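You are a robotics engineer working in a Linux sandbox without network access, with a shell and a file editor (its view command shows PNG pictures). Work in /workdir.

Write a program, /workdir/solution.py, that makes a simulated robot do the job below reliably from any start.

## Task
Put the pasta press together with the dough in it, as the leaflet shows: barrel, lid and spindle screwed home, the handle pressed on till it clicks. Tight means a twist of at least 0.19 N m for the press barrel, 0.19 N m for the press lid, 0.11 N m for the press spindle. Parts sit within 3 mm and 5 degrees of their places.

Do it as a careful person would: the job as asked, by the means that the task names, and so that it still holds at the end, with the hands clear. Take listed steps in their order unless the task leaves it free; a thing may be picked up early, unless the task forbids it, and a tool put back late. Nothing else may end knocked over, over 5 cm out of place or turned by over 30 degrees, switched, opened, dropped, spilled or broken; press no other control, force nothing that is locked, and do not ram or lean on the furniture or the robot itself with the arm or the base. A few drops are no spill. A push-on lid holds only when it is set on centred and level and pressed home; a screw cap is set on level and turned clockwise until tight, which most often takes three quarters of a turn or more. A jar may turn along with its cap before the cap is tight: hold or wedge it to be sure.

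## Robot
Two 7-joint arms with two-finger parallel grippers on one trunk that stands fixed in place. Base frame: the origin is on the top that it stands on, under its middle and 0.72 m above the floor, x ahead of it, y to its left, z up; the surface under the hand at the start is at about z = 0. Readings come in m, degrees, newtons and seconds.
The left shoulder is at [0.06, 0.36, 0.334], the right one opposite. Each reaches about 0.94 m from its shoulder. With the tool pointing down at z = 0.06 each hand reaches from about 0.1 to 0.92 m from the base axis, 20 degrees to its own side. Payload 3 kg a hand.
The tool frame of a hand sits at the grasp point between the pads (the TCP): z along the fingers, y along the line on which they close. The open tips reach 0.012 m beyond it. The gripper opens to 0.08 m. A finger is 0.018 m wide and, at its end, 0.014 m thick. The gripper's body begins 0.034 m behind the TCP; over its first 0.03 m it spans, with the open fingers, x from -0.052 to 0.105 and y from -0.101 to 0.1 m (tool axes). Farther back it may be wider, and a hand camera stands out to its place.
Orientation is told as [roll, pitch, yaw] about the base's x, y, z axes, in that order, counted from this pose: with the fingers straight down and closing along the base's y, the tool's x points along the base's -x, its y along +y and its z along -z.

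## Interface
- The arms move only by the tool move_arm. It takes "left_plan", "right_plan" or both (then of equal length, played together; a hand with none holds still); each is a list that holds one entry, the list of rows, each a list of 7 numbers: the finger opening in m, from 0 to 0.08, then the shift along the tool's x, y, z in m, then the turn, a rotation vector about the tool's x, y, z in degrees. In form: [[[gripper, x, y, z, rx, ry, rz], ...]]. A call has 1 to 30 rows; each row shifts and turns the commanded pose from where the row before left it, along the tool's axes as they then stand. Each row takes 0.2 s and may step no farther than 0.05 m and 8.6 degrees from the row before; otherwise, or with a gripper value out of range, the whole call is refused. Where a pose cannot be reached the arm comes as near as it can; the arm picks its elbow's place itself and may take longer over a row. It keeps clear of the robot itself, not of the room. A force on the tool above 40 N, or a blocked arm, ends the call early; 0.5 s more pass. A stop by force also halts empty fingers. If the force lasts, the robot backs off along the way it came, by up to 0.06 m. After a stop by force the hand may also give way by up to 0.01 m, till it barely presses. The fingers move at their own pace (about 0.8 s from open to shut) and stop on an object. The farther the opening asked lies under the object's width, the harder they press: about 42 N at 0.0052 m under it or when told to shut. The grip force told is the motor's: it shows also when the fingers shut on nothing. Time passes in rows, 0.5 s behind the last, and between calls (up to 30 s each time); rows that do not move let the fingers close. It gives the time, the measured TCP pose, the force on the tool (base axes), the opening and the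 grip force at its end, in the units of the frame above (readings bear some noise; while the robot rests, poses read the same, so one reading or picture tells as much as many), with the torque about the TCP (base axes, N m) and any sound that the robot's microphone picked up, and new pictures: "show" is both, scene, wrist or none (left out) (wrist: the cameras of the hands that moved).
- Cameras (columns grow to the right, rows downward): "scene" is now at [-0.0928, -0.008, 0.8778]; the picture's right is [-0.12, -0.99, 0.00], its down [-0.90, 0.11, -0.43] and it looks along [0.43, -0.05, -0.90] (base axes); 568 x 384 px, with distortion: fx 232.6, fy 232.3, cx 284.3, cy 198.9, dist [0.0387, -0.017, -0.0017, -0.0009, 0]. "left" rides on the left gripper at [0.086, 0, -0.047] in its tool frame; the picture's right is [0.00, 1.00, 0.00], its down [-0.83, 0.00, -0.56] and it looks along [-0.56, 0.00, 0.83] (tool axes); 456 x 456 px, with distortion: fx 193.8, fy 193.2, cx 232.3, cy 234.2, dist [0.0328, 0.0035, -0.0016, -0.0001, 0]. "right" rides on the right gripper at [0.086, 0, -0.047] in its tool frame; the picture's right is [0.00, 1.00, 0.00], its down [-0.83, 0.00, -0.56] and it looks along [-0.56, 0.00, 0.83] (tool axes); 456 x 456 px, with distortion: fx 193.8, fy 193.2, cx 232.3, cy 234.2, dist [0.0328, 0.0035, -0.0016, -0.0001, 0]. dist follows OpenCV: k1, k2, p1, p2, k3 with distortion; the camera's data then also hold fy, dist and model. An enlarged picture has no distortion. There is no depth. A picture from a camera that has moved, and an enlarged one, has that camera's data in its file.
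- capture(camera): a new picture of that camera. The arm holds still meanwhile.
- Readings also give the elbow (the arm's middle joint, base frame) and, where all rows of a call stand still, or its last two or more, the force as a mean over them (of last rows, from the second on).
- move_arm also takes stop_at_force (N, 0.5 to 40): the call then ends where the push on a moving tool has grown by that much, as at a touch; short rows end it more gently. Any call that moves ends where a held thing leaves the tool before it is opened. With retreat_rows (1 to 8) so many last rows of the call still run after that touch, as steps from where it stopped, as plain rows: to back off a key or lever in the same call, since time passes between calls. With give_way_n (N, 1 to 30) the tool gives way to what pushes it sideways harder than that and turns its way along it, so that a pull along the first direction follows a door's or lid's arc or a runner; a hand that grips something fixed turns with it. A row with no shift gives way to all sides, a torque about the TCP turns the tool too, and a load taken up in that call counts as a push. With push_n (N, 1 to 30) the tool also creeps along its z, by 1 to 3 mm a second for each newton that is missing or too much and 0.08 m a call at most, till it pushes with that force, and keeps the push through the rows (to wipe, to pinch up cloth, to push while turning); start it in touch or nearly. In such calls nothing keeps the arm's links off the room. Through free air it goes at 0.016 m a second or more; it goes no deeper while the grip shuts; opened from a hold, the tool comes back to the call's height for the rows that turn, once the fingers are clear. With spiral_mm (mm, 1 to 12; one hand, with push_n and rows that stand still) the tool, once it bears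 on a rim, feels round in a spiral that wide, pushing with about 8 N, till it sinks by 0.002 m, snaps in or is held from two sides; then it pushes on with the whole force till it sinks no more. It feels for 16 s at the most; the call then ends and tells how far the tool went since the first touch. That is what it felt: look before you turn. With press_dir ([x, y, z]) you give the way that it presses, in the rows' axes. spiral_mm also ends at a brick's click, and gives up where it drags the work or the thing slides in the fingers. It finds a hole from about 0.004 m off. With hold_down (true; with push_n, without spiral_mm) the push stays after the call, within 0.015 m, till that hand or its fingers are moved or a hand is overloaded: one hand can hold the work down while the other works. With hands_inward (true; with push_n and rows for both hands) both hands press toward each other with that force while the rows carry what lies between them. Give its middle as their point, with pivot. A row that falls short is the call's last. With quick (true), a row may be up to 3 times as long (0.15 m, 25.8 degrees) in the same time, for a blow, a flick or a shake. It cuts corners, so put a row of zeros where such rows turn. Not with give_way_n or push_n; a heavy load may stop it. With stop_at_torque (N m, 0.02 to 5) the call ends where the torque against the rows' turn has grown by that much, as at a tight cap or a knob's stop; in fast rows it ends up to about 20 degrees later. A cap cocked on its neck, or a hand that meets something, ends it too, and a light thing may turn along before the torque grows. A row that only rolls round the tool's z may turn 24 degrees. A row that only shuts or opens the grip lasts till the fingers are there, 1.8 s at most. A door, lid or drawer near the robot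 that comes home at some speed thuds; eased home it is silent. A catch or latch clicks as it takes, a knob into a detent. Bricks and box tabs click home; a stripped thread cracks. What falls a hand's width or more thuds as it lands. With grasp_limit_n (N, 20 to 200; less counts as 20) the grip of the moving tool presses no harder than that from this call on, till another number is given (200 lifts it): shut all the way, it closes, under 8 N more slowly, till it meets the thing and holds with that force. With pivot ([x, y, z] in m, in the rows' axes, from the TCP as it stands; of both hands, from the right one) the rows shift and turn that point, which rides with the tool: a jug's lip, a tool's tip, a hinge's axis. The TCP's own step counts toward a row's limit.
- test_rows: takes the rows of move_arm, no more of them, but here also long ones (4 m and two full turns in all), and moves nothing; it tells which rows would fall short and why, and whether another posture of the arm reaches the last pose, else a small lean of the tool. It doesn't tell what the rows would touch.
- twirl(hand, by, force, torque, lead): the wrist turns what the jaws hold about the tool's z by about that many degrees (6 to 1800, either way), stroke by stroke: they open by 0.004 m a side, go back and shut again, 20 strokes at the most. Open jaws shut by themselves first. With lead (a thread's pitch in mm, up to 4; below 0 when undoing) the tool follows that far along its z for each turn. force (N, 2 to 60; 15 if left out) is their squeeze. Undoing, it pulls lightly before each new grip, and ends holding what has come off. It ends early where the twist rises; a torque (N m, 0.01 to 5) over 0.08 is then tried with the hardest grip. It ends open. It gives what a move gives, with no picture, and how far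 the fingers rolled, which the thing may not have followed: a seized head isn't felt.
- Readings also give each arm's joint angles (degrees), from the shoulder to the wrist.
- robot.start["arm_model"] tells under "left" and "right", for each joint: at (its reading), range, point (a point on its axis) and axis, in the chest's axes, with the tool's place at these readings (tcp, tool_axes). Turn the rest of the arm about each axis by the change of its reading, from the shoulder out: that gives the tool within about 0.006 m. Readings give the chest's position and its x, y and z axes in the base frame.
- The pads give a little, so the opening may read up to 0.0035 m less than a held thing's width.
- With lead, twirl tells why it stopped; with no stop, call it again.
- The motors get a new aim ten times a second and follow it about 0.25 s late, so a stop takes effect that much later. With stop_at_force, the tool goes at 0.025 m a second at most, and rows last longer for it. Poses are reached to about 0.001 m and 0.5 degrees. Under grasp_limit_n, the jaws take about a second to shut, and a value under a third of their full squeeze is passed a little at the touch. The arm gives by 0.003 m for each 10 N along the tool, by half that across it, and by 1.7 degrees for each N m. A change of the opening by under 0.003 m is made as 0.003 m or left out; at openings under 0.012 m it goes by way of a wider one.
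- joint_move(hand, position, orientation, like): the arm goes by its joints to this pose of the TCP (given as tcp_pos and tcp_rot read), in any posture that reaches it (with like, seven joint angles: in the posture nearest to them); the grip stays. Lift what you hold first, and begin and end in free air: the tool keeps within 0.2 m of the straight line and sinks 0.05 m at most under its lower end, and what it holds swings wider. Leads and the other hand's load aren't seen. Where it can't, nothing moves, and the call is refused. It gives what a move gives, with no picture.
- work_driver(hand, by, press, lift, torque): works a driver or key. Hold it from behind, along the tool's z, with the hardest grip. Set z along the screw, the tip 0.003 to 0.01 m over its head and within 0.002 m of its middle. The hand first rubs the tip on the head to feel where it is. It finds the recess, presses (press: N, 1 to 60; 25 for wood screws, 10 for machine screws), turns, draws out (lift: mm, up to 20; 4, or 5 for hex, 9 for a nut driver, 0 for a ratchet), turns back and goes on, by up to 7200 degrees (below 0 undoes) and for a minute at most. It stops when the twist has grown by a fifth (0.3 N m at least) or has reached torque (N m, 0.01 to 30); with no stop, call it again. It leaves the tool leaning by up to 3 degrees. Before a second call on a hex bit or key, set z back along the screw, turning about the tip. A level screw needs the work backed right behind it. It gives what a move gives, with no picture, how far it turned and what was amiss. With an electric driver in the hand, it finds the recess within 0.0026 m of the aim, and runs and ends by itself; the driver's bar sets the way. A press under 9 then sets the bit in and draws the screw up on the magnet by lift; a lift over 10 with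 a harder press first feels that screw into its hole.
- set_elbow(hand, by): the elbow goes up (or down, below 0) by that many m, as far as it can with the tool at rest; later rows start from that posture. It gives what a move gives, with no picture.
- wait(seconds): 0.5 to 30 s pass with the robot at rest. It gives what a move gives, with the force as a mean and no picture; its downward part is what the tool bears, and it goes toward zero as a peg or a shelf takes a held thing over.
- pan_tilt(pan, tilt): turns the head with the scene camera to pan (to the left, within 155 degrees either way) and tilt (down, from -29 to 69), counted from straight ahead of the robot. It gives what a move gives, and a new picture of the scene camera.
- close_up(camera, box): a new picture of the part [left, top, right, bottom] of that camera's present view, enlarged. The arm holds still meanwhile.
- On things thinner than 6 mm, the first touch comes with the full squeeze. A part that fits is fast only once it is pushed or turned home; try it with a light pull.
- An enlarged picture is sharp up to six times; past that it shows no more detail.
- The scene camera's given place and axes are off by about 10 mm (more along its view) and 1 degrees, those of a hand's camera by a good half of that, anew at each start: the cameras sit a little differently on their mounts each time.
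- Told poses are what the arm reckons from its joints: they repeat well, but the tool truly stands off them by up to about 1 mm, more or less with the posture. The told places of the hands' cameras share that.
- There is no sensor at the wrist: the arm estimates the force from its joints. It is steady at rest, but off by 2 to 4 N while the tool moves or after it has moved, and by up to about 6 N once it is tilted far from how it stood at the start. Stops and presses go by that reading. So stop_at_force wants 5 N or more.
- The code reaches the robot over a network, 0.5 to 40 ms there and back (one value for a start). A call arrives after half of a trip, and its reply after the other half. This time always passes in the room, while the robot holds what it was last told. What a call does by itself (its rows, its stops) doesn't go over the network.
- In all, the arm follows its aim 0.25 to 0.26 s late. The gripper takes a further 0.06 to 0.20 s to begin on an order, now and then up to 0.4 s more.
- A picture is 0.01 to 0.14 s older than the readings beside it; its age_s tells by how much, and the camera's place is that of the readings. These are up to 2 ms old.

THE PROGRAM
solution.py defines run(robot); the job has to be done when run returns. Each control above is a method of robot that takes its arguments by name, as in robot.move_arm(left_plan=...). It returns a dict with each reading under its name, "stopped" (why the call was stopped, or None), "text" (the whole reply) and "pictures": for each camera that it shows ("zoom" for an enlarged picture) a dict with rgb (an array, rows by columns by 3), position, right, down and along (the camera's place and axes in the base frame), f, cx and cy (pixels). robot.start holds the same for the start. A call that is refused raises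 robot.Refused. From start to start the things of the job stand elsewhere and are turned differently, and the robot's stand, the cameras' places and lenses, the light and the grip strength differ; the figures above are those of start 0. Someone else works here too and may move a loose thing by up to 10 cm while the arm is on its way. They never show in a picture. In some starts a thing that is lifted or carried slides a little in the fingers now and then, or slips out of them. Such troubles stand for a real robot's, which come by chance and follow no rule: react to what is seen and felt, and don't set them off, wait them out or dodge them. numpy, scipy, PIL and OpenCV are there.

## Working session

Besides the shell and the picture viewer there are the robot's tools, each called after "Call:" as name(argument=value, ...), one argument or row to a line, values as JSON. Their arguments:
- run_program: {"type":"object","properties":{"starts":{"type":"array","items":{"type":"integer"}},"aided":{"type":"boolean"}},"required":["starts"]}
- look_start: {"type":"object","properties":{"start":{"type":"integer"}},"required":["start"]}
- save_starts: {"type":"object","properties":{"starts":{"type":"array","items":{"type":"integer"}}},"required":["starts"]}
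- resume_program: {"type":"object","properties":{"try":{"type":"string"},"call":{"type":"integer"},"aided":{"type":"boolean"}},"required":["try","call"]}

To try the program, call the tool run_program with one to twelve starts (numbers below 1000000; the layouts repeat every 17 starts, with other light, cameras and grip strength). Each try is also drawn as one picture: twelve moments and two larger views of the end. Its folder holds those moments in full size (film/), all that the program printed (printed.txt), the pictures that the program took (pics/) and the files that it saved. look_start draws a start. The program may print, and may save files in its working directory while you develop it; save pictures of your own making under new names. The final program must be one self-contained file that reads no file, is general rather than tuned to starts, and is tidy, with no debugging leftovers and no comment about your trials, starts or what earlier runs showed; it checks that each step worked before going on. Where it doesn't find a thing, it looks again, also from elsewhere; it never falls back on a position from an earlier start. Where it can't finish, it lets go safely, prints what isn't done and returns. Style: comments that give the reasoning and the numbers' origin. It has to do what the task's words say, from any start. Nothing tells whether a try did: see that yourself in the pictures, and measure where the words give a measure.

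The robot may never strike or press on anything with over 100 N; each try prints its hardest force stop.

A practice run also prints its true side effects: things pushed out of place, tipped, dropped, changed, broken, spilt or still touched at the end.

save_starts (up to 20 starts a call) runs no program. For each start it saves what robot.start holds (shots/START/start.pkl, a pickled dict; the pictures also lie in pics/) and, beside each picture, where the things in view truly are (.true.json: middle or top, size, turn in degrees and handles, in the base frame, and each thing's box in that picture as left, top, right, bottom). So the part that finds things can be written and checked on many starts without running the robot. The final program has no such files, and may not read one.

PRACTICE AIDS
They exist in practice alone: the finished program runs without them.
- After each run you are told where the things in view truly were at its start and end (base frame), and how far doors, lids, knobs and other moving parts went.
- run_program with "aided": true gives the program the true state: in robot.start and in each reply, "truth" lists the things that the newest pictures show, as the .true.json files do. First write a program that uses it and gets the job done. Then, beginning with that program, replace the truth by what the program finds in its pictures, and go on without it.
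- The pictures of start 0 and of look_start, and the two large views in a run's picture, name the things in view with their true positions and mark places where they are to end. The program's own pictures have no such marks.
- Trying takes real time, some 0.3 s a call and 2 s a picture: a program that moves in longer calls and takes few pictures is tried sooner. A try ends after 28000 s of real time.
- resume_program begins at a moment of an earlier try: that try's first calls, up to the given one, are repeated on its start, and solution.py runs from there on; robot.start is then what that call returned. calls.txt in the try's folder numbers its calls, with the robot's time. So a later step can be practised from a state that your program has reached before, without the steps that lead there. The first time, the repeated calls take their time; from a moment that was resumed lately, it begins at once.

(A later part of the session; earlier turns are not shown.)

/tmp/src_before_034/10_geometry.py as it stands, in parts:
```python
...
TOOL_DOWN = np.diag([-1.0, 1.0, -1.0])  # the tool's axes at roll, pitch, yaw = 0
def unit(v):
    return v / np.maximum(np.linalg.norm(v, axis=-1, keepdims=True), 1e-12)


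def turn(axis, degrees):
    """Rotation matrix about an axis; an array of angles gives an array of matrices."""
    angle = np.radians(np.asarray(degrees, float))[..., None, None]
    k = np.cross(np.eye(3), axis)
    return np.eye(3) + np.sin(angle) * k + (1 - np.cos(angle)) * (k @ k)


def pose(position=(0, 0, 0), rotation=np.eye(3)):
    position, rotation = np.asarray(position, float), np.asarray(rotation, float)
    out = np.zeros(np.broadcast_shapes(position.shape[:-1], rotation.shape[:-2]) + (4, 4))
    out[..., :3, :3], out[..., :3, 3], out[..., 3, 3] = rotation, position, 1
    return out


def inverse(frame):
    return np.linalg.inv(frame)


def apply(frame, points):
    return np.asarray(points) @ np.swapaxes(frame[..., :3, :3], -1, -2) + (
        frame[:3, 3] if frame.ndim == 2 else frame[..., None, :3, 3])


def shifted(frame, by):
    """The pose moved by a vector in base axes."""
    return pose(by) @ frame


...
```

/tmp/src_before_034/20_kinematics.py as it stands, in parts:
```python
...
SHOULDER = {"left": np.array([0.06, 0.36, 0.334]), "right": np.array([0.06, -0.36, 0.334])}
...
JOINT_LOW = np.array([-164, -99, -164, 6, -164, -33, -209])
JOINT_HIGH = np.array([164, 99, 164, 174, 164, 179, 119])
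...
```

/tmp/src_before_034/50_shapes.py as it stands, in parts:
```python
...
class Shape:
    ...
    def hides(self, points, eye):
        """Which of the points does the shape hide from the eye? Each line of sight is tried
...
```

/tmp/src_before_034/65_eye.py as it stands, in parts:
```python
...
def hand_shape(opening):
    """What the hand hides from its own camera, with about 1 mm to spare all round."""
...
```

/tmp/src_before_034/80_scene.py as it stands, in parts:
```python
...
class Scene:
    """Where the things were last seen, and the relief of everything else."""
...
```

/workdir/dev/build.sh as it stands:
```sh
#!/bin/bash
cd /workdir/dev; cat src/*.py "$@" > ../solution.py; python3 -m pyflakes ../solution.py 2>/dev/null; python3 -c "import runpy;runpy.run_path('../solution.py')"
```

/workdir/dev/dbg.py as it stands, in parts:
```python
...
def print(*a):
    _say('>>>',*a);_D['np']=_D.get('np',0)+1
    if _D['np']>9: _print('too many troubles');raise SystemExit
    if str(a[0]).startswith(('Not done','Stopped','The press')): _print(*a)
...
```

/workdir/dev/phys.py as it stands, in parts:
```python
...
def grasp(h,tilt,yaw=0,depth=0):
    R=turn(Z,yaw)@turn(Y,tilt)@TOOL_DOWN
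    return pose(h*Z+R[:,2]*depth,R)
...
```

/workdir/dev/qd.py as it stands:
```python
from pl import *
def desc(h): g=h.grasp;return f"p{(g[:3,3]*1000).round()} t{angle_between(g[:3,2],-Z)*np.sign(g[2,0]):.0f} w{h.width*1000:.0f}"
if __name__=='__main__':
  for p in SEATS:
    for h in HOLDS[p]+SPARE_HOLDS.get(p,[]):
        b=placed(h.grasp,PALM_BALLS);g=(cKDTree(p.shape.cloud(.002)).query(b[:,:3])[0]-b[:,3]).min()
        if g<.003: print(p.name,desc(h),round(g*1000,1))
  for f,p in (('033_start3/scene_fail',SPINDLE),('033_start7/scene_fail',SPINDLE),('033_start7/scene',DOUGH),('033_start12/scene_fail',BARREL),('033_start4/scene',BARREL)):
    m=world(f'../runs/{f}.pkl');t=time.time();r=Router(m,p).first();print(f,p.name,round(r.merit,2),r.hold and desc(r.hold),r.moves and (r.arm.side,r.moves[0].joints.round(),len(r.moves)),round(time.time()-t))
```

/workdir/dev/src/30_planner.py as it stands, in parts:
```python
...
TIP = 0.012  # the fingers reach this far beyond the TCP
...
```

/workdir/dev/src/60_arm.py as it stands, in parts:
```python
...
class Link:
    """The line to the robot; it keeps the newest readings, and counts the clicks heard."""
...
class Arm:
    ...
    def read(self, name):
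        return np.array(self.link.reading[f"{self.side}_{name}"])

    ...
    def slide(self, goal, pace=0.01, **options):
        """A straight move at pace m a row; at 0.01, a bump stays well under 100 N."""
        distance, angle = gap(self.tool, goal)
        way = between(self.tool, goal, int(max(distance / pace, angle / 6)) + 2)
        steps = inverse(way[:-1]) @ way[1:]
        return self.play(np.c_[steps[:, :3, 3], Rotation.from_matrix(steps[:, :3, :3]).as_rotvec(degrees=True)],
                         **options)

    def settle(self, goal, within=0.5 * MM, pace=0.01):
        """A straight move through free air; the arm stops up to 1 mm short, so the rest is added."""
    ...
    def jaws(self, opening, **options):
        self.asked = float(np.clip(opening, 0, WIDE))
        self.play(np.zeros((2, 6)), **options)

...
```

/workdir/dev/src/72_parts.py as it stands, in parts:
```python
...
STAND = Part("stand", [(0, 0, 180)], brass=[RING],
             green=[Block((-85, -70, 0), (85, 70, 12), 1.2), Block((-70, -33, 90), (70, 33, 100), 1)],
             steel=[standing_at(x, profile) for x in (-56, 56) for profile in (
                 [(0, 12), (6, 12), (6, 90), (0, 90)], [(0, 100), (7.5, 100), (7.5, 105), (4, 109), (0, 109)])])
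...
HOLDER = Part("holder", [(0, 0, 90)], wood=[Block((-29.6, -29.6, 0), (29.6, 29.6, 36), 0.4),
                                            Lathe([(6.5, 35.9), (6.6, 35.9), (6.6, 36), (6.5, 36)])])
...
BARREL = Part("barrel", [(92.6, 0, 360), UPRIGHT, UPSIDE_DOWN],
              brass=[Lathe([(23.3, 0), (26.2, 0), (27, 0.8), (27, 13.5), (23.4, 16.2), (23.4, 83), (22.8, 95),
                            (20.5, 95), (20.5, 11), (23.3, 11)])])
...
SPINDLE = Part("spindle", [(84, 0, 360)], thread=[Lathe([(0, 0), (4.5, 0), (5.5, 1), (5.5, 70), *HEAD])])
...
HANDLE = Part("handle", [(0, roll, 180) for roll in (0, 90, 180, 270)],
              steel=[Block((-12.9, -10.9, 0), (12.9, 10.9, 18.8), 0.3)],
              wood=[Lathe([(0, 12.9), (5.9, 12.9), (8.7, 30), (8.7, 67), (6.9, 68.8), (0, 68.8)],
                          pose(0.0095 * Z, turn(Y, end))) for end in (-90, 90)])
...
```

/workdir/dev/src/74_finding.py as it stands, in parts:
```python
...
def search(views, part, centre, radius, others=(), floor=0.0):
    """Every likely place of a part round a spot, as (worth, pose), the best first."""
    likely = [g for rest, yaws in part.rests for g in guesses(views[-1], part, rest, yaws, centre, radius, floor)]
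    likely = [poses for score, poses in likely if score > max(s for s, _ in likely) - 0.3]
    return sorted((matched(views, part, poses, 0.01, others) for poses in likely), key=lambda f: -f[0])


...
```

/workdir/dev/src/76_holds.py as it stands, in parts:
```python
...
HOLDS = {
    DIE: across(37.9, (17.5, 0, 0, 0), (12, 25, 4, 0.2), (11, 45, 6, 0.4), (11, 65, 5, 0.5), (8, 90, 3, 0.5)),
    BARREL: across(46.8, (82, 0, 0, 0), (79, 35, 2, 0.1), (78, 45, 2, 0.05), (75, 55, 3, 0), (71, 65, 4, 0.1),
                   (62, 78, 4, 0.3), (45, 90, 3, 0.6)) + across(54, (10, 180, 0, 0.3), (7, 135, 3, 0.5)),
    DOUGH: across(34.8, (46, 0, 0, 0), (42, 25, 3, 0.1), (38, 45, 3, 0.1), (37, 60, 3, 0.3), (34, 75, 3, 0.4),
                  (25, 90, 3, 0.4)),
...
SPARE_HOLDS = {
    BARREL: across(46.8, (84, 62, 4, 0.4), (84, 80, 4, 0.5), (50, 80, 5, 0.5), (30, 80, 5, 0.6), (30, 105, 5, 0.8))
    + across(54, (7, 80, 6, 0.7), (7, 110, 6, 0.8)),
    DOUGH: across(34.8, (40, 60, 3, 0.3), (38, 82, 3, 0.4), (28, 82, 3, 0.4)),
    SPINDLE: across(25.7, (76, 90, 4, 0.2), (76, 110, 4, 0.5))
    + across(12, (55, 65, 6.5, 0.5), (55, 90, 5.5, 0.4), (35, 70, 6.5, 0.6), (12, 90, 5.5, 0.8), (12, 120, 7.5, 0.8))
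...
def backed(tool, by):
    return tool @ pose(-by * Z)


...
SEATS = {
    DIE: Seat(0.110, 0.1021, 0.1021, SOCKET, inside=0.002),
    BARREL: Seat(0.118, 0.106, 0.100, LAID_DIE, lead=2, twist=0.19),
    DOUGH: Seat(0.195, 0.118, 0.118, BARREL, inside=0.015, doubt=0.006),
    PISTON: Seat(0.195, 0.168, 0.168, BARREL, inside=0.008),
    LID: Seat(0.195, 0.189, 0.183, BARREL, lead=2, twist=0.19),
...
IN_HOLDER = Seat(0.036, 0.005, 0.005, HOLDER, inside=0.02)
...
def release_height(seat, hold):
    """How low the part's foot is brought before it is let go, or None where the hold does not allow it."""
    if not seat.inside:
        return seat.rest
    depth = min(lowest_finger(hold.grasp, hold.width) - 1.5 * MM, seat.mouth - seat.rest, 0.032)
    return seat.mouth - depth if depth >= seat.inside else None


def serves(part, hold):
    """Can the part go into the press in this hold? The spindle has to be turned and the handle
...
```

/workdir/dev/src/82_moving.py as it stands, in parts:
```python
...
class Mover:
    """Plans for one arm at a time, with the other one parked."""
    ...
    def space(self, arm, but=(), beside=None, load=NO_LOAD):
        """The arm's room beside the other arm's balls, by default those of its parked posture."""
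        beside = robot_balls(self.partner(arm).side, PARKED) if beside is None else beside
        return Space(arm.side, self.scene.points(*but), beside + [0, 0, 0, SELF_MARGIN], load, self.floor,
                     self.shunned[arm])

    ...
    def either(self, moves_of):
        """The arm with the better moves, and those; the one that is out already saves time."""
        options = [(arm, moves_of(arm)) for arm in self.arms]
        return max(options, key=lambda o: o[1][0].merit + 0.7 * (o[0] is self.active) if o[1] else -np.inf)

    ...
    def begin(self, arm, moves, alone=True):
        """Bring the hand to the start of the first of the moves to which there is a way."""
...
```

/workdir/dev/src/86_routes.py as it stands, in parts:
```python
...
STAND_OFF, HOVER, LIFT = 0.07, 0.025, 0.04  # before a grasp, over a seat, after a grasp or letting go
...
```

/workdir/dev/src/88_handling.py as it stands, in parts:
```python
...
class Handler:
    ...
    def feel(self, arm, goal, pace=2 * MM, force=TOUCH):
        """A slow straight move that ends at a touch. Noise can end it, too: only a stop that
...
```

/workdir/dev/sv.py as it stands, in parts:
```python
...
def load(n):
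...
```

```bash
cd /workdir/dev; python3 - <<'E'
import json,glob
f=glob.glob('/workdir/shots/0/**/*scene*.true.json',recursive=True)[0]
d=json.load(open(f));print(d.keys())
for t in [v for v in d.values() if isinstance(v,list)][0]:
    print({k:v for k,v in t.items() if k in('name','centre','size','yaw','tilt')})
E
```

```text
dict_keys(['time_s', 'things'])
{'name': 'pasta press stand', 'centre': [0.389, -0.037, 0.055], 'size': [0.17, 0.14, 0.11], 'yaw': -11.0, 'tilt': 0}
{'name': 'bronze pasta die', 'centre': [0.307, 0.162, 0.008], 'size': [0.038, 0.038, 0.016], 'yaw': 10.0, 'tilt': 0}
{'name': 'pasta dough', 'centre': [0.444, 0.216, 0.025], 'size': [0.035, 0.035, 0.05], 'yaw': -94.0, 'tilt': 0}
{'name': 'press piston', 'centre': [0.247, 0.04, 0.013], 'size': [0.038, 0.038, 0.026], 'yaw': 76.0, 'tilt': 0}
{'name': 'press barrel', 'centre': [0.184, 0.125, 0.026], 'size': [0.054, 0.054, 0.095], 'yaw': 20.0, 'tilt': 93}
{'name': 'press lid', 'centre': [0.218, -0.228, 0.017], 'size': [0.055, 0.055, 0.034], 'yaw': 100.0, 'tilt': 0}
{'name': 'press spindle', 'centre': [0.505, -0.192, 0.011], 'size': [0.026, 0.026, 0.094], 'yaw': 117.0, 'tilt': 84}
{'name': 'press handle', 'centre': [0.179, -0.098, 0.01], 'size': [0.14, 0.022, 0.019], 'yaw': 156.0, 'tilt': 0}
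{'name': 'pasta press leaflet', 'centre': [0.643, 0.084, 0.118], 'size': [0.42, 0.235, 0.236], 'yaw': -92.0, 'tilt': 0}
{'name': 'dough board', 'centre': [0.42, 0.16, 0.005], 'size': [0.075, 0.075, 0.01], 'yaw': -86.0, 'tilt': 0}
{'name': 'drying rod', 'centre': [0.345, 0.269, 0.017], 'size': [0.01, 0.24, 0.01], 'yaw': -90.0, 'tilt': 11}
{'name': 'drying rod', 'centre': [0.35, 0.309, 0.017], 'size': [0.01, 0.24, 0.01], 'yaw': -90.0, 'tilt': 11}
{'name': 'spindle holder', 'centre': [0.36, -0.18, 0.018], 'size': [0.06, 0.06, 0.036], 'yaw': -90.0, 'tilt': 0}
{'name': 'drying rod', 'centre': [0.348, 0.349, 0.017], 'size': [0.01, 0.24, 0.01], 'yaw': -90.0, 'tilt': 11}
{'name': 'drying rod', 'centre': [0.355, 0.389, 0.017], 'size': [0.01, 0.24, 0.01], 'yaw': -90.0, 'tilt': 11}
{'name': 'rod rest', 'centre': [0.35, 0.388, 0.01], 'size': [0.27, 0.174, 0.019], 'yaw': -90.0, 'tilt': 0}
```

```bash
cd /workdir/dev; cat > x4.py <<'E'

def run(robot):
    link=Link(robot);arms=[Arm(link,s) for s in SHOULDER];H=Handler.__new__(Handler)
    def truth(name):
        r=robot.capture(camera='scene');r2=[t for t in (r.get('truth') or []) if t['name']==name]
        return r2[0] if r2 else None
    T={t['name']:t for t in robot.start['truth']}
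    for name,head,dist,force,lean,side in (('press handle',-24,.06,8,0,1),('press handle',66,.05,8,0,1),('press lid',0,.04,8,0,1),('press barrel',20,.05,8,0,0),('press piston',180,.05,8,0,0),('bronze pasta die',180,.04,8,0,0),('press barrel',200,.05,8,30,0),('press spindle',-63,.04,8,0,1)):
        arm=arms[side];t=T[name];c=np.array(t['centre']);d=turn(Z,head)@X
        yaw=(head+90+90)%180-90 if 'barrel' in name else 0
        R=turn(d,lean)@turn(Z,yaw)@TOOL_DOWN
        arm.jaws(0);arm.settle(shifted(arm.tool,(.3-arm.tool[2,3])*Z),.003,.03)
        arm.settle(pose([*c[:2],.3],R),.003,.03)
        tip=c+[0,0,{'press handle':.009,'press barrel':.024,'press spindle':.002}.get(name,c[2])]
        goal=backed(pose(tip,R),TIP)
        arm.settle(shifted(goal,.02*Z),.001,.02)
        ok=H.feel(arm,shifted(goal,-.006*Z));z=arm.tool[2,3]
        st=arm.slide(shifted(arm.tool,dist*d),.004,push_n=force,press_dir=(-arm.tool[2,:3]).tolist())
        print(name,'touch',not ok,round(z-goal[2,3],4),'end',(arm.tool-goal)[:3,3].round(4),arm.force,st)
        arm.settle(shifted(arm.tool,.1*Z),.003,.02)
        r=robot.capture(camera=arm.side);n=[x for x in r['truth'] if x['name']==name]
        if n: print('   moved',(np.array(n[0]['centre'])-c).round(3),'asked',(dist*d).round(3),n[0]['yaw']-t['yaw'],n[0]['tilt']);T[name]=n[0]
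        arm.settle(pose([.45,.25-.5*side,.33],TOOL_DOWN),.003,.03)
E
./build.sh x4.py
```

```text
(no output)
```

Call:
run_program(
  starts=[0],
  aided=true,
)

```text
start 0: the program crashed; ended at 45 s after 27 calls; force stops 1, the hardest at 41 N; side effects: none; picture: runs/037_start0/film.png
truly, at the start (base frame, m): pasta press stand middle [0.389, -0.037, 0.055], turned -11.0 degrees; bronze pasta die middle [0.307, 0.162, 0.008], turned 10.0 degrees; pasta dough middle [0.444, 0.216, 0.025], turned -94.0 degrees; press piston middle [0.247, 0.04, 0.013], turned 76.0 degrees; press barrel middle [0.184, 0.125, 0.026], turned 20.0 degrees; press lid middle [0.218, -0.228, 0.017], turned 100.0 degrees; press spindle middle [0.505, -0.192, 0.011], turned 117.0 degrees; press handle middle [0.179, -0.098, 0.01], turned 156.0 degrees; pasta press leaflet middle [0.643, 0.084, 0.118], turned -92.0 degrees; dough board middle [0.42, 0.16, 0.005], turned -86.0 degrees; drying rod middle [0.345, 0.269, 0.017], turned -90.0 degrees; drying rod middle [0.35, 0.309, 0.017], turned -90.0 degrees; spindle holder middle [0.36, -0.18, 0.018], turned -90.0 degrees; drying rod middle [0.348, 0.349, 0.017], turned -90.0 degrees; drying rod middle [0.355, 0.389, 0.017], turned -90.0 degrees; rod rest middle [0.35, 0.388, 0.01], turned -90.0 degrees
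truly, at the end (base frame, m): pasta press stand middle [0.389, -0.037, 0.055], turned -11.0 degrees; bronze pasta die middle [0.307, 0.162, 0.008], turned 10.0 degrees; pasta dough middle [0.444, 0.216, 0.025], turned -94.0 degrees; press piston middle [0.247, 0.04, 0.013], turned 76.0 degrees; press barrel middle [0.184, 0.125, 0.026], turned 20.0 degrees; press lid middle [0.218, -0.228, 0.017], turned 100.0 degrees; press spindle middle [0.505, -0.192, 0.011], turned 117.0 degrees; press handle middle [0.191, -0.075, 0.01], turned 156.0 degrees; rack handle middle [0.209, -0.33, 0.045], turned 0.0 degrees; notched rail middle [0.267, -0.39, 0.036], turned -90.0 degrees; spindle holder middle [0.36, -0.18, 0.018], turned -90.0 degrees; rack handle middle [0.209, -0.45, 0.045], turned 0.0 degrees; notched rail middle [0.322, -0.39, 0.036], turned -90.0 degrees; rail holder middle [0.265, -0.39, 0.01], turned -90.0 degrees; pasta press leaflet middle [0.643, 0.084, 0.118], turned -92.0 degrees; dough board middle [0.42, 0.16, 0.005], turned -86.0 degrees
press handle touch True 0.0006 end [ 0.0051 -0.0014  0.0004] [-0.3 -0.3  3.3] stopped in row 3 (right hand): the force on the tool passed its limit at 41 N (the readings are from after the stop); the commanded pose is now the measured one
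   moved [0.001 0.    0.   ] asked [ 0.055 -0.024  0.   ] 0.0 0
press handle touch True 0.0007 end [0.0109 0.0241 0.0003] [0.5 0.9 1.9] stopped in row 9 (right hand): the arm was blocked (hand on something outside); the commanded pose is now the measured one
   moved [0.011 0.023 0.   ] asked [0.02  0.046 0.   ] 0.0 0
Traceback (most recent call last):
  File "solution.py", line 2291, in run
    arm.settle(shifted(goal,.02*Z),.001,.02)
    ~~~~~~~~~~^^^^^^^^^^^^^^^^^^^^^^^^^^^^^^
  File "solution.py", line 831, in settle
    raise Trouble(f"the {self.side} arm falls short")
<run_path>.Trouble: the right arm falls short
```

```bash
cd /workdir/dev; cat > x4.py <<'E'

def run(robot):
    link=Link(robot);sc=Scene();mv=Mover(link,sc);arms=mv.arms;H=Handler.__new__(Handler);mv.floor=0
    T={t['name']:t for t in robot.start['truth']}
    sc.loose[STAND]=pose([.389,-.037,0],turn(Z,-11));sc.loose[HOLDER]=pose([.36,-.18,0])
    for name,head,dist,force,lean in (('press handle',-24,.05,0,0),('press handle',156,.05,6,0),('press handle',66,.04,0,0),('press lid',0,.04,0,0),('press barrel',20,.05,0,0),('press piston',-60,.04,0,0),('bronze pasta die',0,.04,0,0),('press barrel',200,.05,0,30),('press spindle',-63,.04,0,0)):
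      try:
        t=T[name];c=np.array(t['centre']);d=turn(Z,head)@X
        Rs=[turn(d,lean*s)@turn(Z,yaw)@TOOL_DOWN for s in (1,-1) for yaw in ((head+90,head-90) if 'barrel' in name else range(0,360,45))]
        tip=c+[0,0,{'press handle':.009,'press barrel':.024,'press spindle':.002}.get(name,c[2])]
        goals=[backed(pose(tip,R),TIP) for R in Rs]
        arm,moves=mv.either(lambda a:mv.moves(mv.space(a),[[shifted(g,.1*Z),g,shifted(g,dist*d)] for g in goals],0.0))
        arm.jaws(0);m=mv.begin(arm,moves);goal=m.stroke[1]
        arm.settle(shifted(goal,.02*Z),.001,.02)
        ok=H.feel(arm,shifted(goal,-.008*Z));z=arm.tool[2,3];f0=arm.force
        if force: st=arm.slide(shifted(arm.tool,dist*d),.004,push_n=force,press_dir=(-arm.tool[2,:3]).tolist())
        else:
            arm.slide(shifted(arm.tool,-.0015*Z));f0=arm.force;st=arm.slide(shifted(arm.tool,dist*d),.004,stop_at_force=20)
        print(name,m.joints.round(),'touch',not ok,round(z-goal[2,3],4),f0,'end',(arm.tool-goal)[:3,3].round(4),arm.force,st)
        arm.settle(shifted(arm.tool,.1*Z),.003,.02)
        r=robot.capture(camera=arm.side);n=[x for x in r['truth'] if x['name']==name]
        if n: print('   moved',(np.array(n[0]['centre'])-c).round(3),'asked',(dist*d).round(3),n[0]['yaw']-t['yaw'],n[0]['tilt']);T[name]=n[0]
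      except Trouble as e: print(name,e)
E
./build.sh x4.py
```

```text
(no output)
```

Call:
run_program(
  starts=[0],
  aided=true,
)

```text
start 0: the program ran to its end; ended at 150 s after 93 calls; force stops 0; side effects: none; picture: runs/038_start0/film.png
truly, at the start (base frame, m): pasta press stand middle [0.389, -0.037, 0.055], turned -11.0 degrees; bronze pasta die middle [0.307, 0.162, 0.008], turned 10.0 degrees; pasta dough middle [0.444, 0.216, 0.025], turned -94.0 degrees; press piston middle [0.247, 0.04, 0.013], turned 76.0 degrees; press barrel middle [0.184, 0.125, 0.026], turned 20.0 degrees; press lid middle [0.218, -0.228, 0.017], turned 100.0 degrees; press spindle middle [0.505, -0.192, 0.011], turned 117.0 degrees; press handle middle [0.179, -0.098, 0.01], turned 156.0 degrees; pasta press leaflet middle [0.643, 0.084, 0.118], turned -92.0 degrees; dough board middle [0.42, 0.16, 0.005], turned -86.0 degrees; drying rod middle [0.345, 0.269, 0.017], turned -90.0 degrees; drying rod middle [0.35, 0.309, 0.017], turned -90.0 degrees; spindle holder middle [0.36, -0.18, 0.018], turned -90.0 degrees; drying rod middle [0.348, 0.349, 0.017], turned -90.0 degrees; drying rod middle [0.355, 0.389, 0.017], turned -90.0 degrees; rod rest middle [0.35, 0.388, 0.01], turned -90.0 degrees
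truly, at the end (base frame, m): pasta press stand middle [0.389, -0.037, 0.055], turned -11.0 degrees; bronze pasta die middle [0.344, 0.163, 0.008], turned 10.0 degrees; pasta dough middle [0.444, 0.216, 0.025], turned -94.0 degrees; press piston middle [0.268, 0.004, 0.013], turned 75.0 degrees; press barrel middle [0.171, 0.125, 0.025], turned 90.0 degrees; press lid middle [0.255, -0.229, 0.017], turned 100.0 degrees; press spindle middle [0.517, -0.218, 0.01], turned -41.0 degrees; press handle middle [0.194, -0.062, 0.01], turned 155.0 degrees; spindle holder middle [0.36, -0.18, 0.018], turned -90.0 degrees; drip pan middle [0.428, -0.39, 0.013], turned -90.0 degrees; notched rail middle [0.322, -0.39, 0.036], turned -90.0 degrees; notched rail middle [0.267, -0.39, 0.036], turned -90.0 degrees; rail holder middle [0.265, -0.39, 0.01], turned -90.0 degrees; pasta press leaflet middle [0.643, 0.084, 0.118], turned -92.0 degrees; rack handle middle [0.209, -0.33, 0.045], turned 0.0 degrees; rack handle middle [0.209, -0.45, 0.045], turned 0.0 degrees
press handle [ -6.  47.  79. 137. -64.  54.  28.] touch True 0.0006 [-0.1  3.9  5.8] end [ 0.044  -0.0198  0.0007] [-3.1  0.9  4.1] None
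   moved [ 0.044 -0.019  0.   ] asked [ 0.046 -0.02   0.   ] -1.0 0
press handle [ -7.  56.  79. 131. -69.  61.  25.] touch True 0.0003 [-0.7  1.5 -0.4] end [-0.0448  0.0201  0.0003] [1.7 0.  7.6] None
   moved [-0.045  0.02   0.   ] asked [-0.046  0.02   0.   ] 0.0 0
press handle [ -6.  47.  79. 138. -63.  53. -17.] touch True 0.0005 [-0.9  3.2  2.6] end [0.0163 0.0352 0.0003] [-0.6  0.4  4.5] None
   moved [0.016 0.035 0.   ] asked [0.016 0.037 0.   ] 0.0 0
press lid [ 73.  24.   2. 114.  -2.  41. -14.] touch True 0.0012 [-1.5  1.   2. ] end [ 0.0389 -0.0003  0.0012] [-4.6  1.1  3.4] None
   moved [ 0.037 -0.001  0.   ] asked [0.04 0.   0.  ] 0.0 0
press barrel [ -3.  39.  78. 133. -52.  51.   1.] touch True 0.0 [-0.1  0.3  8. ] end [ 0.0466  0.0168 -0.0021] [0.7 0.2 3.6] None
   moved [ 0.019  0.011 -0.001] asked [0.047 0.017 0.   ] 77.0 93
press piston [ 76.   3. -11. 149.   1.  28. 109.] touch True 0.0003 [0.5 1.  6. ] end [ 0.0202 -0.035   0.0003] [1.4 1.  5.9] None
   moved [ 0.021 -0.036  0.   ] asked [ 0.02  -0.035  0.   ] -1.0 0
bronze pasta die [ 66.  22.  -2. 122.   1.  36.  64.] touch True 0.0002 [-1.4 -1.4  4. ] end [0.0397 0.0013 0.0003] [-2.  -0.5  7.5] None
   moved [0.037 0.001 0.   ] asked [0.04 0.   0.  ] 0.0 0
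press barrel [ -5.  29.  66. 147. -37.   3. -20.] touch True 0.0028 [-0.2 -0.6  5.8] end [-0.0457 -0.0169  0.0021] [1.5 0.9 6.4] None
   moved [-0.032 -0.011  0.   ] asked [-0.047 -0.017  0.   ] -7.0 93
press spindle [ 15.  10.   5. 142.  -2.  28. -23.] touch True 0.0043 [-0.8  0.6  4.2] end [ 0.0186 -0.0349  0.0047] [1.1 2.2 4.3] None
   moved [ 0.012 -0.026 -0.001] asked [ 0.018 -0.036  0.   ] -158.0 84
```

```bash
cd /workdir/dev; cat > q.py <<'E'
from qd import *
import re,collections
ok=[];bad=[]
for f in sorted(glob.glob('../runs/03[2-6]_*/log.txt')):
    L=open(f).read().split('\n');idx=[i for i,l in enumerate(L) if re.search(r'(FIRST|NEXT).* q \[',l)]+[len(L)]
    for a,b in zip(idx,idx[1:]):
        q=np.array(re.search(r' q \[(.*?)\]',L[a])[1].split(),float);seg='\n'.join(L[a:b]);n=seg.count('REFUSED')
        k='short' if 'falls short' in seg else 'noway' if 'finds no way' in seg else 'ref%d'%n if n else 'ok'
        s=np.minimum(q-JOINT_LOW,JOINT_HIGH-q)
        if s.min()<16 or k in('short','noway'): bad.append((s.min(),int(s.argmin())+1,k,q.astype(int).tolist(),f.split('/')[2]))
seen=set()
for b in sorted(bad):
    key=(b[2],tuple(np.array(b[3])//12))
    if key not in seen: print(*b)
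    seen.add(key)
import json
for f in sorted(glob.glob('../shots/*/pics/*scene*.true.json'))[:20]:
    print([(t['size'],t['centre']) for t in json.load(open(f))['things'] if 'board' in t['name']],end='')
E
timeout 500 ./py q.py | cut -c1-900
```

```text
2.0 6 short [-35, -44, 90, 168, -130, -31, 7] 036_start6
3.0 4 noway [52, 2, 9, 171, -124, -3, 91] 036_start8
3.0 6 ok [1, 22, -30, 160, -144, -30, -20] 036_start6
3.0 6 short [83, 16, -4, 160, 151, -30, 109] 036_start6
3.0 6 short [84, 16, -6, 159, 151, -30, 109] 036_start6
5.0 4 short [-128, 85, -72, 169, 69, 94, -92] 036_start12
5.0 6 short [68, 16, 9, 165, 139, -28, -59] 036_start6
6.0 4 short [-136, 77, -75, 168, 63, 89, -95] 036_start12
7.0 4 noway [79, 4, -12, 167, -139, -5, 112] 036_start8
7.0 4 short [-135, 78, -75, 167, 63, 90, -95] 036_start12
7.0 5 ok [-82, 22, 80, 160, 157, -26, 76] 036_start0
7.0 6 ok [-28, 7, 4, 162, -152, -26, -179] 036_start0
8.0 5 short [-81, -18, 155, 162, 156, -24, 100] 036_start6
8.0 6 ref3 [-2, 7, -14, 161, -155, -25, 13] 036_start0
8.0 6 short [92, 17, -17, 163, 151, -25, -74] 036_start6
9.0 4 noway [62, 5, 34, 165, 153, -6, -152] 036_start8
9.0 4 ok [79, 5, -7, 165, -152, -6, -50] 036_start8
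9.0 4 ok [84, 2, -2, 165, 154, -13, -80] 033_start1
9.0 6 ok [-4, 39, 71, 151, 154, -24, -143] 036_start3
10.0 4 noway [57, 3, 28, 164, 147, -14, -65] 036_start1
10.0 4 ok [-26, 7, 1, 164, -150, -23, -2] 036_start0
10.0 4 ok [75, 2, 6, 164, 152, -13, -83] 033_start1
10.0 5 noway [83, 3, 0, 163, 154, -14, -74] 036_start1
10.0 6 ok [62, 15, 16, 145, 153, -23, -62] 036_start13
11.0 4 ok [25, 9, 47, 163, 150, -13, -86] 036_start13
12.0 4 ok [12, 1, 52, 162, -111, 8, -5] 033_start2
13.0 4 ok [-18, 10, 44, 161, 149, -14, 10] 036_start8
13.0 6 ok [44, 11, 22, 153, 150, -20, -56] 036_start11
13.0 7 ok [58, 25, 22, 128, -30, 31, 106] 036_start1
14.0 4 ok [-83, 1, 23, 160, 36, 38, -152] 033_start6
14.0 4 ok [-34, 2, -21, 160, 2, 18, -131] 033_start6
14.0 4 ok [-21, -14, -2, 160, -1, 34, -119] 036_start6
14.0 4 ok [54, 4, -4, 160, 1, 15, 4] 036_start8
14.0 4 ref1 [-27, -34, 69, 160, -143, -5, -170] 036_start10
14.0 6 ok [54, 12, 21, 152, 147, -19, -74] 036_start11
15.0 2 ok [-22, 84, 74, 121, -45, 8, -194] 036_start7
15.0 4 ok [55, 4, 8, 159, -2, 18, 49] 036_start13
15.0 7 ok [29, -12, 25, 143, 7, 48, -194] 033_start3
16.0 1 noway [148, 58, -55, 109, 12, 74, -32] 033_start4
18.0 1 noway [146, 48, -48, 111, 5, 68, -26] 033_start3
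40.0 6 noway [69, 37, 1, 113, -44, 7, 52] 036_start8
53.0 2 short [58, 46, -1, 88, -16, 60, -38] 036_start13
62.0 2 short [60, 37, -4, 106, -6, 39, -74] 036_start13
[([0.075, 0.075, 0.01], [0.42, 0.16, 0.005])][([0.075, 0.075, 0.01], [0.42, 0.16, 0.005])][([0.075, 0.075, 0.01], [0.42, 0.16, 0.005])][([0.075, 0.075, 0.01], [0.42, 0.16, 0.005])][][([0.075, 0.075, 0.01], [0.42, 0.16, 0.005])][([0.075, 0.075, 0.01], [0.42, 0.16, 0.005])][([0.075, 0.075, 0.01], [0.42, 0.16, 0.005])][([0.075, 0.075, 0.01], [0.42, 0.06, 0.005])][([0.075, 0.075, 0.01], [0.42, 0.06, 0.005])][([0.075, 0.075, 0.01], [0.42, 0.16, 0.005])][([0.075, 0.075, 0.01], [0.42, 0.26, 0.005])][][][([0.075, 0.075, 0.01], [0.435, 0.187, 0.005])][([0.075, 0.075, 0.01], [0.42, 0.06, 0.005])][([0.075, 0.075, 0.01], [0.418, 0.03, 0.005])]
```

```bash
cd /workdir/dev; cp -r src /tmp/src_before_039; sed -n 1,125p src/40_camera.py | grep -n "def in_sight" -A12; grep -n "def hides" -A14 src/50_shapes.py | tail -18; grep -n "def cloud" -A8 src/50_shapes.py | tail -10; grep -n '"wood"' -B1 -A2 src/40_camera.py
```

```text
103:    def hides(self, points, eye):
104-        """Which of the points does the shape hide from the eye? Each line of sight is tried
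105-        where it crosses a solid's bounds, in steps that begin short for an edge's own lip."""
106-        hidden = np.zeros(len(points), bool)
107-        for s in self.solids:
108-            back = inverse(s.frame)
109-            start = apply(back, points)
110-            sight = apply(back, eye) - start + 1e-9
111-            ends = (s.bounds[:, None] - start) / sight
112-            near = np.maximum(ends.min(0).max(1), 0.5 * MM / np.linalg.norm(sight, axis=1))
113-            far = np.minimum(ends.max(0).min(1), 1)
114-            i = np.flatnonzero((near < far) & ~hidden)
115-            shares = near[i, None] + (far - near)[i, None] * np.linspace(0.01, 1, 24) ** 1.7
116-            hidden[i] = s.holds(start[i, None] + shares[..., None] * sight[i, None]).any(1)
117-        return hidden
128:    def cloud(self, step=4 * MM):
129-        """Points that fill the shape, for keeping clear of it."""
130-        clouds = []
131-        for s in self.solids:
132-            points = grid(*[np.linspace(a + MM / 2, b - MM / 2, int((b - a) / step) + 2) for a, b in s.bounds.T])
133-            rims = [p for eye in (*np.eye(3), *-np.eye(3)) for p, _, _ in s.edges(eye, step)]
134-            clouds.append(apply(s.frame, np.vstack([points[s.holds(points)], *rims])))
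135-        cloud = np.vstack(clouds)
136-        return cloud[np.unique((cloud / step * 1.5).round(), axis=0, return_index=True)[1]]
5-COLOURS = {"green": (140, 30, 0.16, 2), "brass": (71, 10, 0.62, 3), "bronze": (52, 9, 0.55, 2),
6:           "dough": (78, 14, 0.2, 0.7), "blue": (226, 25, 0.25, 3), "wood": (34, 12, 0.2, 0.8),
7-           "steel": (0, 360, -1, 0.2), "thread": (0, 360, -1, 0.18)}
8-
```

```bash
cd /workdir/dev; grep -n "def in_sight" -A14 src/*.py | cut -d- -f3- | head -20; cat > q.py <<'E'
from qd import *
CAMERA=np.array([0.086,0,-0.047]);FACING=np.array([-.56,0,.83])
def share(part,hold,seat,tool):
    cloud=seat.guide.cloud;top=seat.guide.shape.bounds[1,2];pts=cloud[cloud[:,2]>top-.013]+(seat.mouth-top)*Z
    pts=apply(inverse(tool),pts);eye=apply(tool,CAMERA)
    hid=hand_shape(hold.width).hides(pts,CAMERA)|part.shape.hides(apply(hold.grasp,pts),apply(hold.grasp,CAMERA))|(unit(pts-CAMERA)@FACING<.68)
    return 1-hid.mean(),np.degrees(np.arcsin(unit(eye-seat.mouth*Z)[2]))
for p in SEATS:
  for seat in [SEATS[p]]+[IN_HOLDER]*(p is SPINDLE):
    for h in HOLDS[p]+SPARE_HOLDS.get(p,[]):
        if release_height(seat,h) is None or h.grasp[2,2]>.05 or (seat is SEATS[p] and not serves(p,h)): continue
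        over=shifted(h.grasp,(seat.mouth+HOVER)*Z);aside=p in (HANDLE,BARREL) or h.grasp[2,0]>.2
        print(p.name,seat.guide.name[:6],desc(h),'now %.2f/%.0f'%share(p,h,seat,backed(over,.03)@pose(.035*Y*aside)),*['%.2f/%.0f'%share(p,h,seat,shifted(backed(over,b)@pose(y*Y),u*Z)) for b,y,u in ((.03,0,0),(.03,.035,0),(.03,.06,0),(.03,.06,.03),(.06,.06,.06),(.06,.035,.1))])
E
timeout 500 ./py q.py
```

```text
src/55_fitting.py:13:def in_sight(view, points, others=()):
    """Which points are hidden neither by the camera's own hand nor by the other things?"""
    seen = view.shows(view.project(points))
    for shape, at in [*others, *view.own]:
        back = inverse(at)
        seen[seen] = ~shape.hides(apply(back, points[seen]), apply(back, view.eye))
    return seen


def edges_in(view, shape, at, step, others=()):
    """A shape's edge points that a picture shows: in the base frame, as pixels with their
    normals, and with their weights (an outline is surer to show than a crease)."""
    points, directions, outline = shape.edges(apply(inverse(at), view.eye), step)
    points, directions = apply(at, points), directions @ at[:3, :3].T
    pixels = view.project(points)
die brass  p[ 0.  0. 18.] t0 w38 now 1.00/54 1.00/54 1.00/52 1.00/49 1.00/55 1.00/63 1.00/70
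barrel die in p[ 0.  0. 82.] t0 w47 now 0.91/63 0.62/65 0.91/63 1.00/60 1.00/64 1.00/69 1.00/74
barrel die in p[-1.  0. 81.] t-35 w47 now 1.00/45 0.92/46 1.00/45 1.00/42 1.00/49 1.00/54 1.00/61
barrel die in p[ 1.  0. 81.] t35 w47 now 0.84/79 0.44/83 0.84/79 1.00/73 1.00/75 1.00/79 1.00/84
barrel die in p[-1.  0. 79.] t-45 w47 now 1.00/39 0.99/40 1.00/39 1.00/37 0.96/44 0.85/50 0.36/57
barrel die in p[ 1.  0. 79.] t45 w47 now 0.78/81 0.59/89 0.78/81 1.00/75 1.00/76 1.00/78 1.00/84
barrel die in p[-2.  0. 77.] t-55 w47 now 1.00/32 1.00/33 1.00/32 0.96/30 0.51/39 0.16/45 0.00/53
barrel die in p[ 2.  0. 77.] t55 w47 now 0.32/80 0.43/86 0.32/80 0.58/74 0.45/76 0.81/76 0.21/81
barrel die in p[-4.  0. 73.] t-65 w47 now 0.97/24 1.00/25 0.97/24 0.75/23 0.04/33 0.00/40 0.00/49
barrel die in p[ 4.  0. 73.] t65 w47 now 0.09/76 0.54/80 0.09/76 0.10/71 0.00/74 0.04/73 0.11/77
barrel die in p[-4.  0. 63.] t-78 w47 now 0.91/11 1.00/11 0.91/11 0.52/10 0.00/24 0.00/32 0.00/44
barrel die in p[ 4.  0. 63.] t78 w47 now 0.13/69 0.63/72 0.13/69 0.00/65 0.06/69 0.00/67 0.43/72
barrel die in p[-4.  0. 86.] t-62 w47 now 0.87/31 0.97/32 0.87/31 0.59/29 0.01/39 0.00/44 0.00/52
barrel die in p[ 4.  0. 86.] t62 w47 now 0.13/78 0.47/82 0.13/78 0.23/73 0.10/75 0.41/74 0.04/79
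barrel die in p[-4.  0. 85.] t-80 w47 now 0.07/21 0.22/22 0.07/21 0.00/19 0.00/31 0.00/37 0.00/48
barrel die in p[ 4.  0. 85.] t80 w47 now 0.15/70 0.59/73 0.15/70 0.11/67 0.27/70 0.01/68 0.32/72
barrel die in p[-5.  0. 51.] t-80 w47 now 1.00/3 1.00/3 1.00/3 0.80/2 0.01/17 0.00/27 0.00/40
barrel die in p[ 5.  0. 51.] t80 w47 now 0.11/67 0.55/69 0.11/67 0.00/63 0.07/66 0.00/65 0.39/70
barrel die in p[-5.  0. 31.] t-80 w47 now 1.00/-9 1.00/-9 1.00/-9 1.00/-8 0.53/7 0.01/20 0.00/35
barrel die in p[ 5.  0. 31.] t80 w47 now 0.00/64 0.10/67 0.00/64 0.10/60 0.01/64 0.00/63 0.00/69
barrel die in p[-6.  0.  8.] t-80 w54 now 1.00/-20 1.00/-22 1.00/-20 1.00/-19 0.97/-4 0.73/11 0.00/27
barrel die in p[6. 0. 8.] t80 w54 now 0.00/60 0.09/63 0.00/60 0.28/56 0.00/61 0.00/60 0.00/67
dough barrel p[ 0.  0. 46.] t0 w35 now 1.00/60 1.00/60 1.00/58 1.00/55 1.00/59 1.00/66 1.00/72
dough barrel p[-1.  0. 45.] t-25 w35 now 1.00/43 1.00/43 1.00/41 1.00/39 1.00/46 1.00/54 1.00/61
dough barrel p[ 1.  0. 45.] t25 w35 now 1.00/72 0.81/76 1.00/72 1.00/67 1.00/70 1.00/76 1.00/81
dough barrel p[-2.  0. 40.] t-45 w35 now 1.00/27 1.00/27 1.00/26 1.00/24 1.00/34 1.00/43 0.89/52
dough barrel p[ 2.  0. 40.] t45 w35 now 0.87/79 0.71/89 0.87/79 0.88/72 0.92/74 1.00/77 1.00/83
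dough barrel p[-3.  0. 38.] t-60 w35 now 1.00/14 1.00/14 1.00/13 1.00/12 0.86/24 0.60/34 0.10/45
dough barrel p[ 3.  0. 38.] t60 w35 now 0.46/76 0.47/82 0.46/76 0.71/70 0.65/72 0.79/72 0.60/78
dough barrel p[-3.  0. 35.] t-75 w35 now 1.00/-2 1.00/-2 1.00/-2 0.96/-2 0.55/13 0.16/24 0.00/38
dough barrel p[ 3.  0. 35.] t75 w35 now 0.17/68 0.00/71 0.17/68 0.53/63 0.19/67 0.25/66 0.00/71
dough barrel p[-3.  0. 42.] t-60 w35 now 1.00/15 1.00/15 1.00/15 1.00/13 0.81/25 0.57/35 0.06/46
dough barrel p[ 3.  0. 42.] t60 w35 now 0.45/76 0.47/82 0.45/76 0.71/70 0.63/73 0.79/73 0.62/78
dough barrel p[-3.  0. 38.] t-82 w35 now 1.00/-7 1.00/-7 1.00/-6 0.85/-6 0.33/10 0.00/21 0.00/37
dough barrel p[ 3.  0. 38.] t82 w35 now 0.07/65 0.00/67 0.07/65 0.32/60 0.11/65 0.00/63 0.07/69
dough barrel p[-3.  0. 28.] t-82 w35 now 1.00/-13 1.00/-13 1.00/-12 0.95/-11 0.52/5 0.10/18 0.00/33
dough barrel p[ 3.  0. 28.] t82 w35 now 0.04/63 0.00/66 0.04/63 0.44/59 0.19/63 0.00/62 0.05/68
piston barrel p[ 0.  0. 26.] t0 w16 now 1.00/56 1.00/56 1.00/54 1.00/51 1.00/56 1.00/64 1.00/70
piston barrel p[-2.  0. 28.] t-25 w16 now 1.00/38 1.00/38 1.00/36 1.00/34 1.00/42 1.00/51 1.00/59
piston barrel p[ 2.  0. 28.] t25 w16 now 1.00/71 0.79/75 1.00/71 1.00/65 1.00/69 1.00/75 1.00/81
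piston barrel p[-5.  0. 28.] t-45 w16 now 1.00/21 1.00/21 1.00/21 1.00/19 1.00/30 1.00/40 1.00/49
piston barrel p[ 5.  0. 28.] t45 w16 now 0.76/78 0.63/90 0.76/78 1.00/70 1.00/73 1.00/76 1.00/82
lid barrel p[ 0.  0. 16.] t0 w55 now 1.00/54 1.00/54 1.00/52 1.00/48 1.00/55 1.00/63 1.00/69
lid barrel p[-2.  0. 16.] t-25 w55 now 1.00/33 1.00/33 1.00/32 1.00/30 1.00/39 1.00/49 1.00/57
lid barrel p[ 2.  0. 16.] t25 w55 now 0.77/69 0.60/73 0.77/69 1.00/63 1.00/67 1.00/74 1.00/80
lid barrel p[-4.  0. 15.] t-45 w55 now 1.00/16 1.00/16 1.00/15 1.00/14 1.00/26 1.00/37 1.00/47
lid barrel p[ 4.  0. 15.] t45 w55 now 0.61/77 0.43/89 0.61/77 0.80/69 0.76/72 1.00/75 0.74/82
lid barrel p[ 0.  0. 32.] t0 w26 now 0.88/57 0.88/57 1.00/55 1.00/52 1.00/57 1.00/65 1.00/71
spindle lid p[ 0.  0. 78.] t0 w26 now 1.00/64 1.00/64 1.00/63 1.00/60 1.00/63 1.00/69 1.00/73
spindle holder p[ 0.  0. 78.] t0 w26 now 1.00/64 1.00/64 1.00/63 1.00/60 1.00/63 1.00/69 1.00/73
spindle holder p[-3.  0. 79.] t-40 w26 now 1.00/42 1.00/42 1.00/41 1.00/39 0.98/46 0.97/52 0.77/58
spindle holder p[ 3.  0. 79.] t40 w26 now 0.99/80 0.99/87 0.99/80 1.00/74 1.00/76 1.00/79 1.00/84
spindle holder p[-4.  0. 78.] t-52 w26 now 1.00/35 1.00/35 1.00/34 0.93/32 0.63/41 0.42/47 0.03/54
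spindle holder p[ 4.  0. 78.] t52 w26 now 0.75/80 0.77/87 0.75/80 0.82/74 0.78/76 1.00/77 1.00/82
spindle holder p[-4.  0. 77.] t-65 w26 now 0.96/27 0.96/27 0.83/26 0.61/24 0.09/35 0.00/41 0.00/50
spindle holder p[ 4.  0. 77.] t65 w26 now 0.28/77 0.30/80 0.28/77 0.49/72 0.27/74 0.48/73 0.38/77
spindle holder p[-4.  0. 76.] t-78 w26 now 0.66/19 0.66/19 0.47/18 0.19/16 0.00/29 0.00/35 0.00/47
spindle holder p[ 4.  0. 76.] t78 w26 now 0.14/71 0.21/73 0.14/71 0.22/67 0.13/70 0.03/68 0.09/72
spindle holder p[-6.  0. 35.] t-90 w12 now 1.00/-17 1.00/-17 0.99/-16 0.82/-14 0.16/2 0.00/15 0.00/32
spindle holder p[ 6.  0. 35.] t90 w12 now 0.32/58 0.22/61 0.32/58 0.69/55 0.40/60 0.35/58 0.28/64
spindle holder p[-4.  0. 76.] t-90 w26 now 0.24/10 0.24/10 0.09/10 0.02/8 0.00/24 0.00/31 0.00/45
spindle holder p[ 4.  0. 76.] t90 w26 now 0.43/65 0.47/67 0.43/65 0.22/62 0.34/65 0.24/63 0.78/68
spindle holder p[-6.  0. 58.] t-65 w12 now 1.00/18 1.00/18 0.99/18 0.89/16 0.46/28 0.11/36 0.00/46
spindle holder p[ 6.  0. 58.] t65 w12 now 0.43/75 0.10/78 0.43/75 0.82/70 0.69/72 0.73/71 0.15/76
spindle holder p[-6.  0. 55.] t-90 w12 now 1.00/-4 1.00/-4 0.84/-4 0.44/-3 0.00/13 0.00/23 0.00/39
spindle holder p[ 6.  0. 55.] t90 w12 now 0.27/62 0.32/64 0.27/62 0.50/58 0.24/63 0.19/61 0.42/66
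spindle holder p[-6.  0. 37.] t-70 w12 now 1.00/4 1.00/4 1.00/4 0.96/4 0.69/17 0.29/28 0.00/40
spindle holder p[ 6.  0. 37.] t70 w12 now 0.36/70 0.02/74 0.36/70 0.80/65 0.66/69 0.52/68 0.00/73
spindle holder p[19.  0. 76.] t90 w12 now 0.94/38 0.94/38 0.37/47 0.05/51 0.00/56 0.00/55 0.00/57
spindle holder p[19.  0. 76.] t-90 w12 now 0.94/38 0.94/38 0.88/27 0.88/18 0.88/29 1.00/33 0.33/47
handle square p[ 0.  0. 14.] t0 w22 now 1.00/51 0.00/53 1.00/51 1.00/48 1.00/54 1.00/63 0.58/69
handle square p[-2.  0. 14.] t-20 w22 now 1.00/36 0.34/37 1.00/36 1.00/33 1.00/42 1.00/52 1.00/59
handle square p[ 2.  0. 14.] t20 w22 now 1.00/66 0.00/69 1.00/66 1.00/60 1.00/65 1.00/72 0.81/78
```

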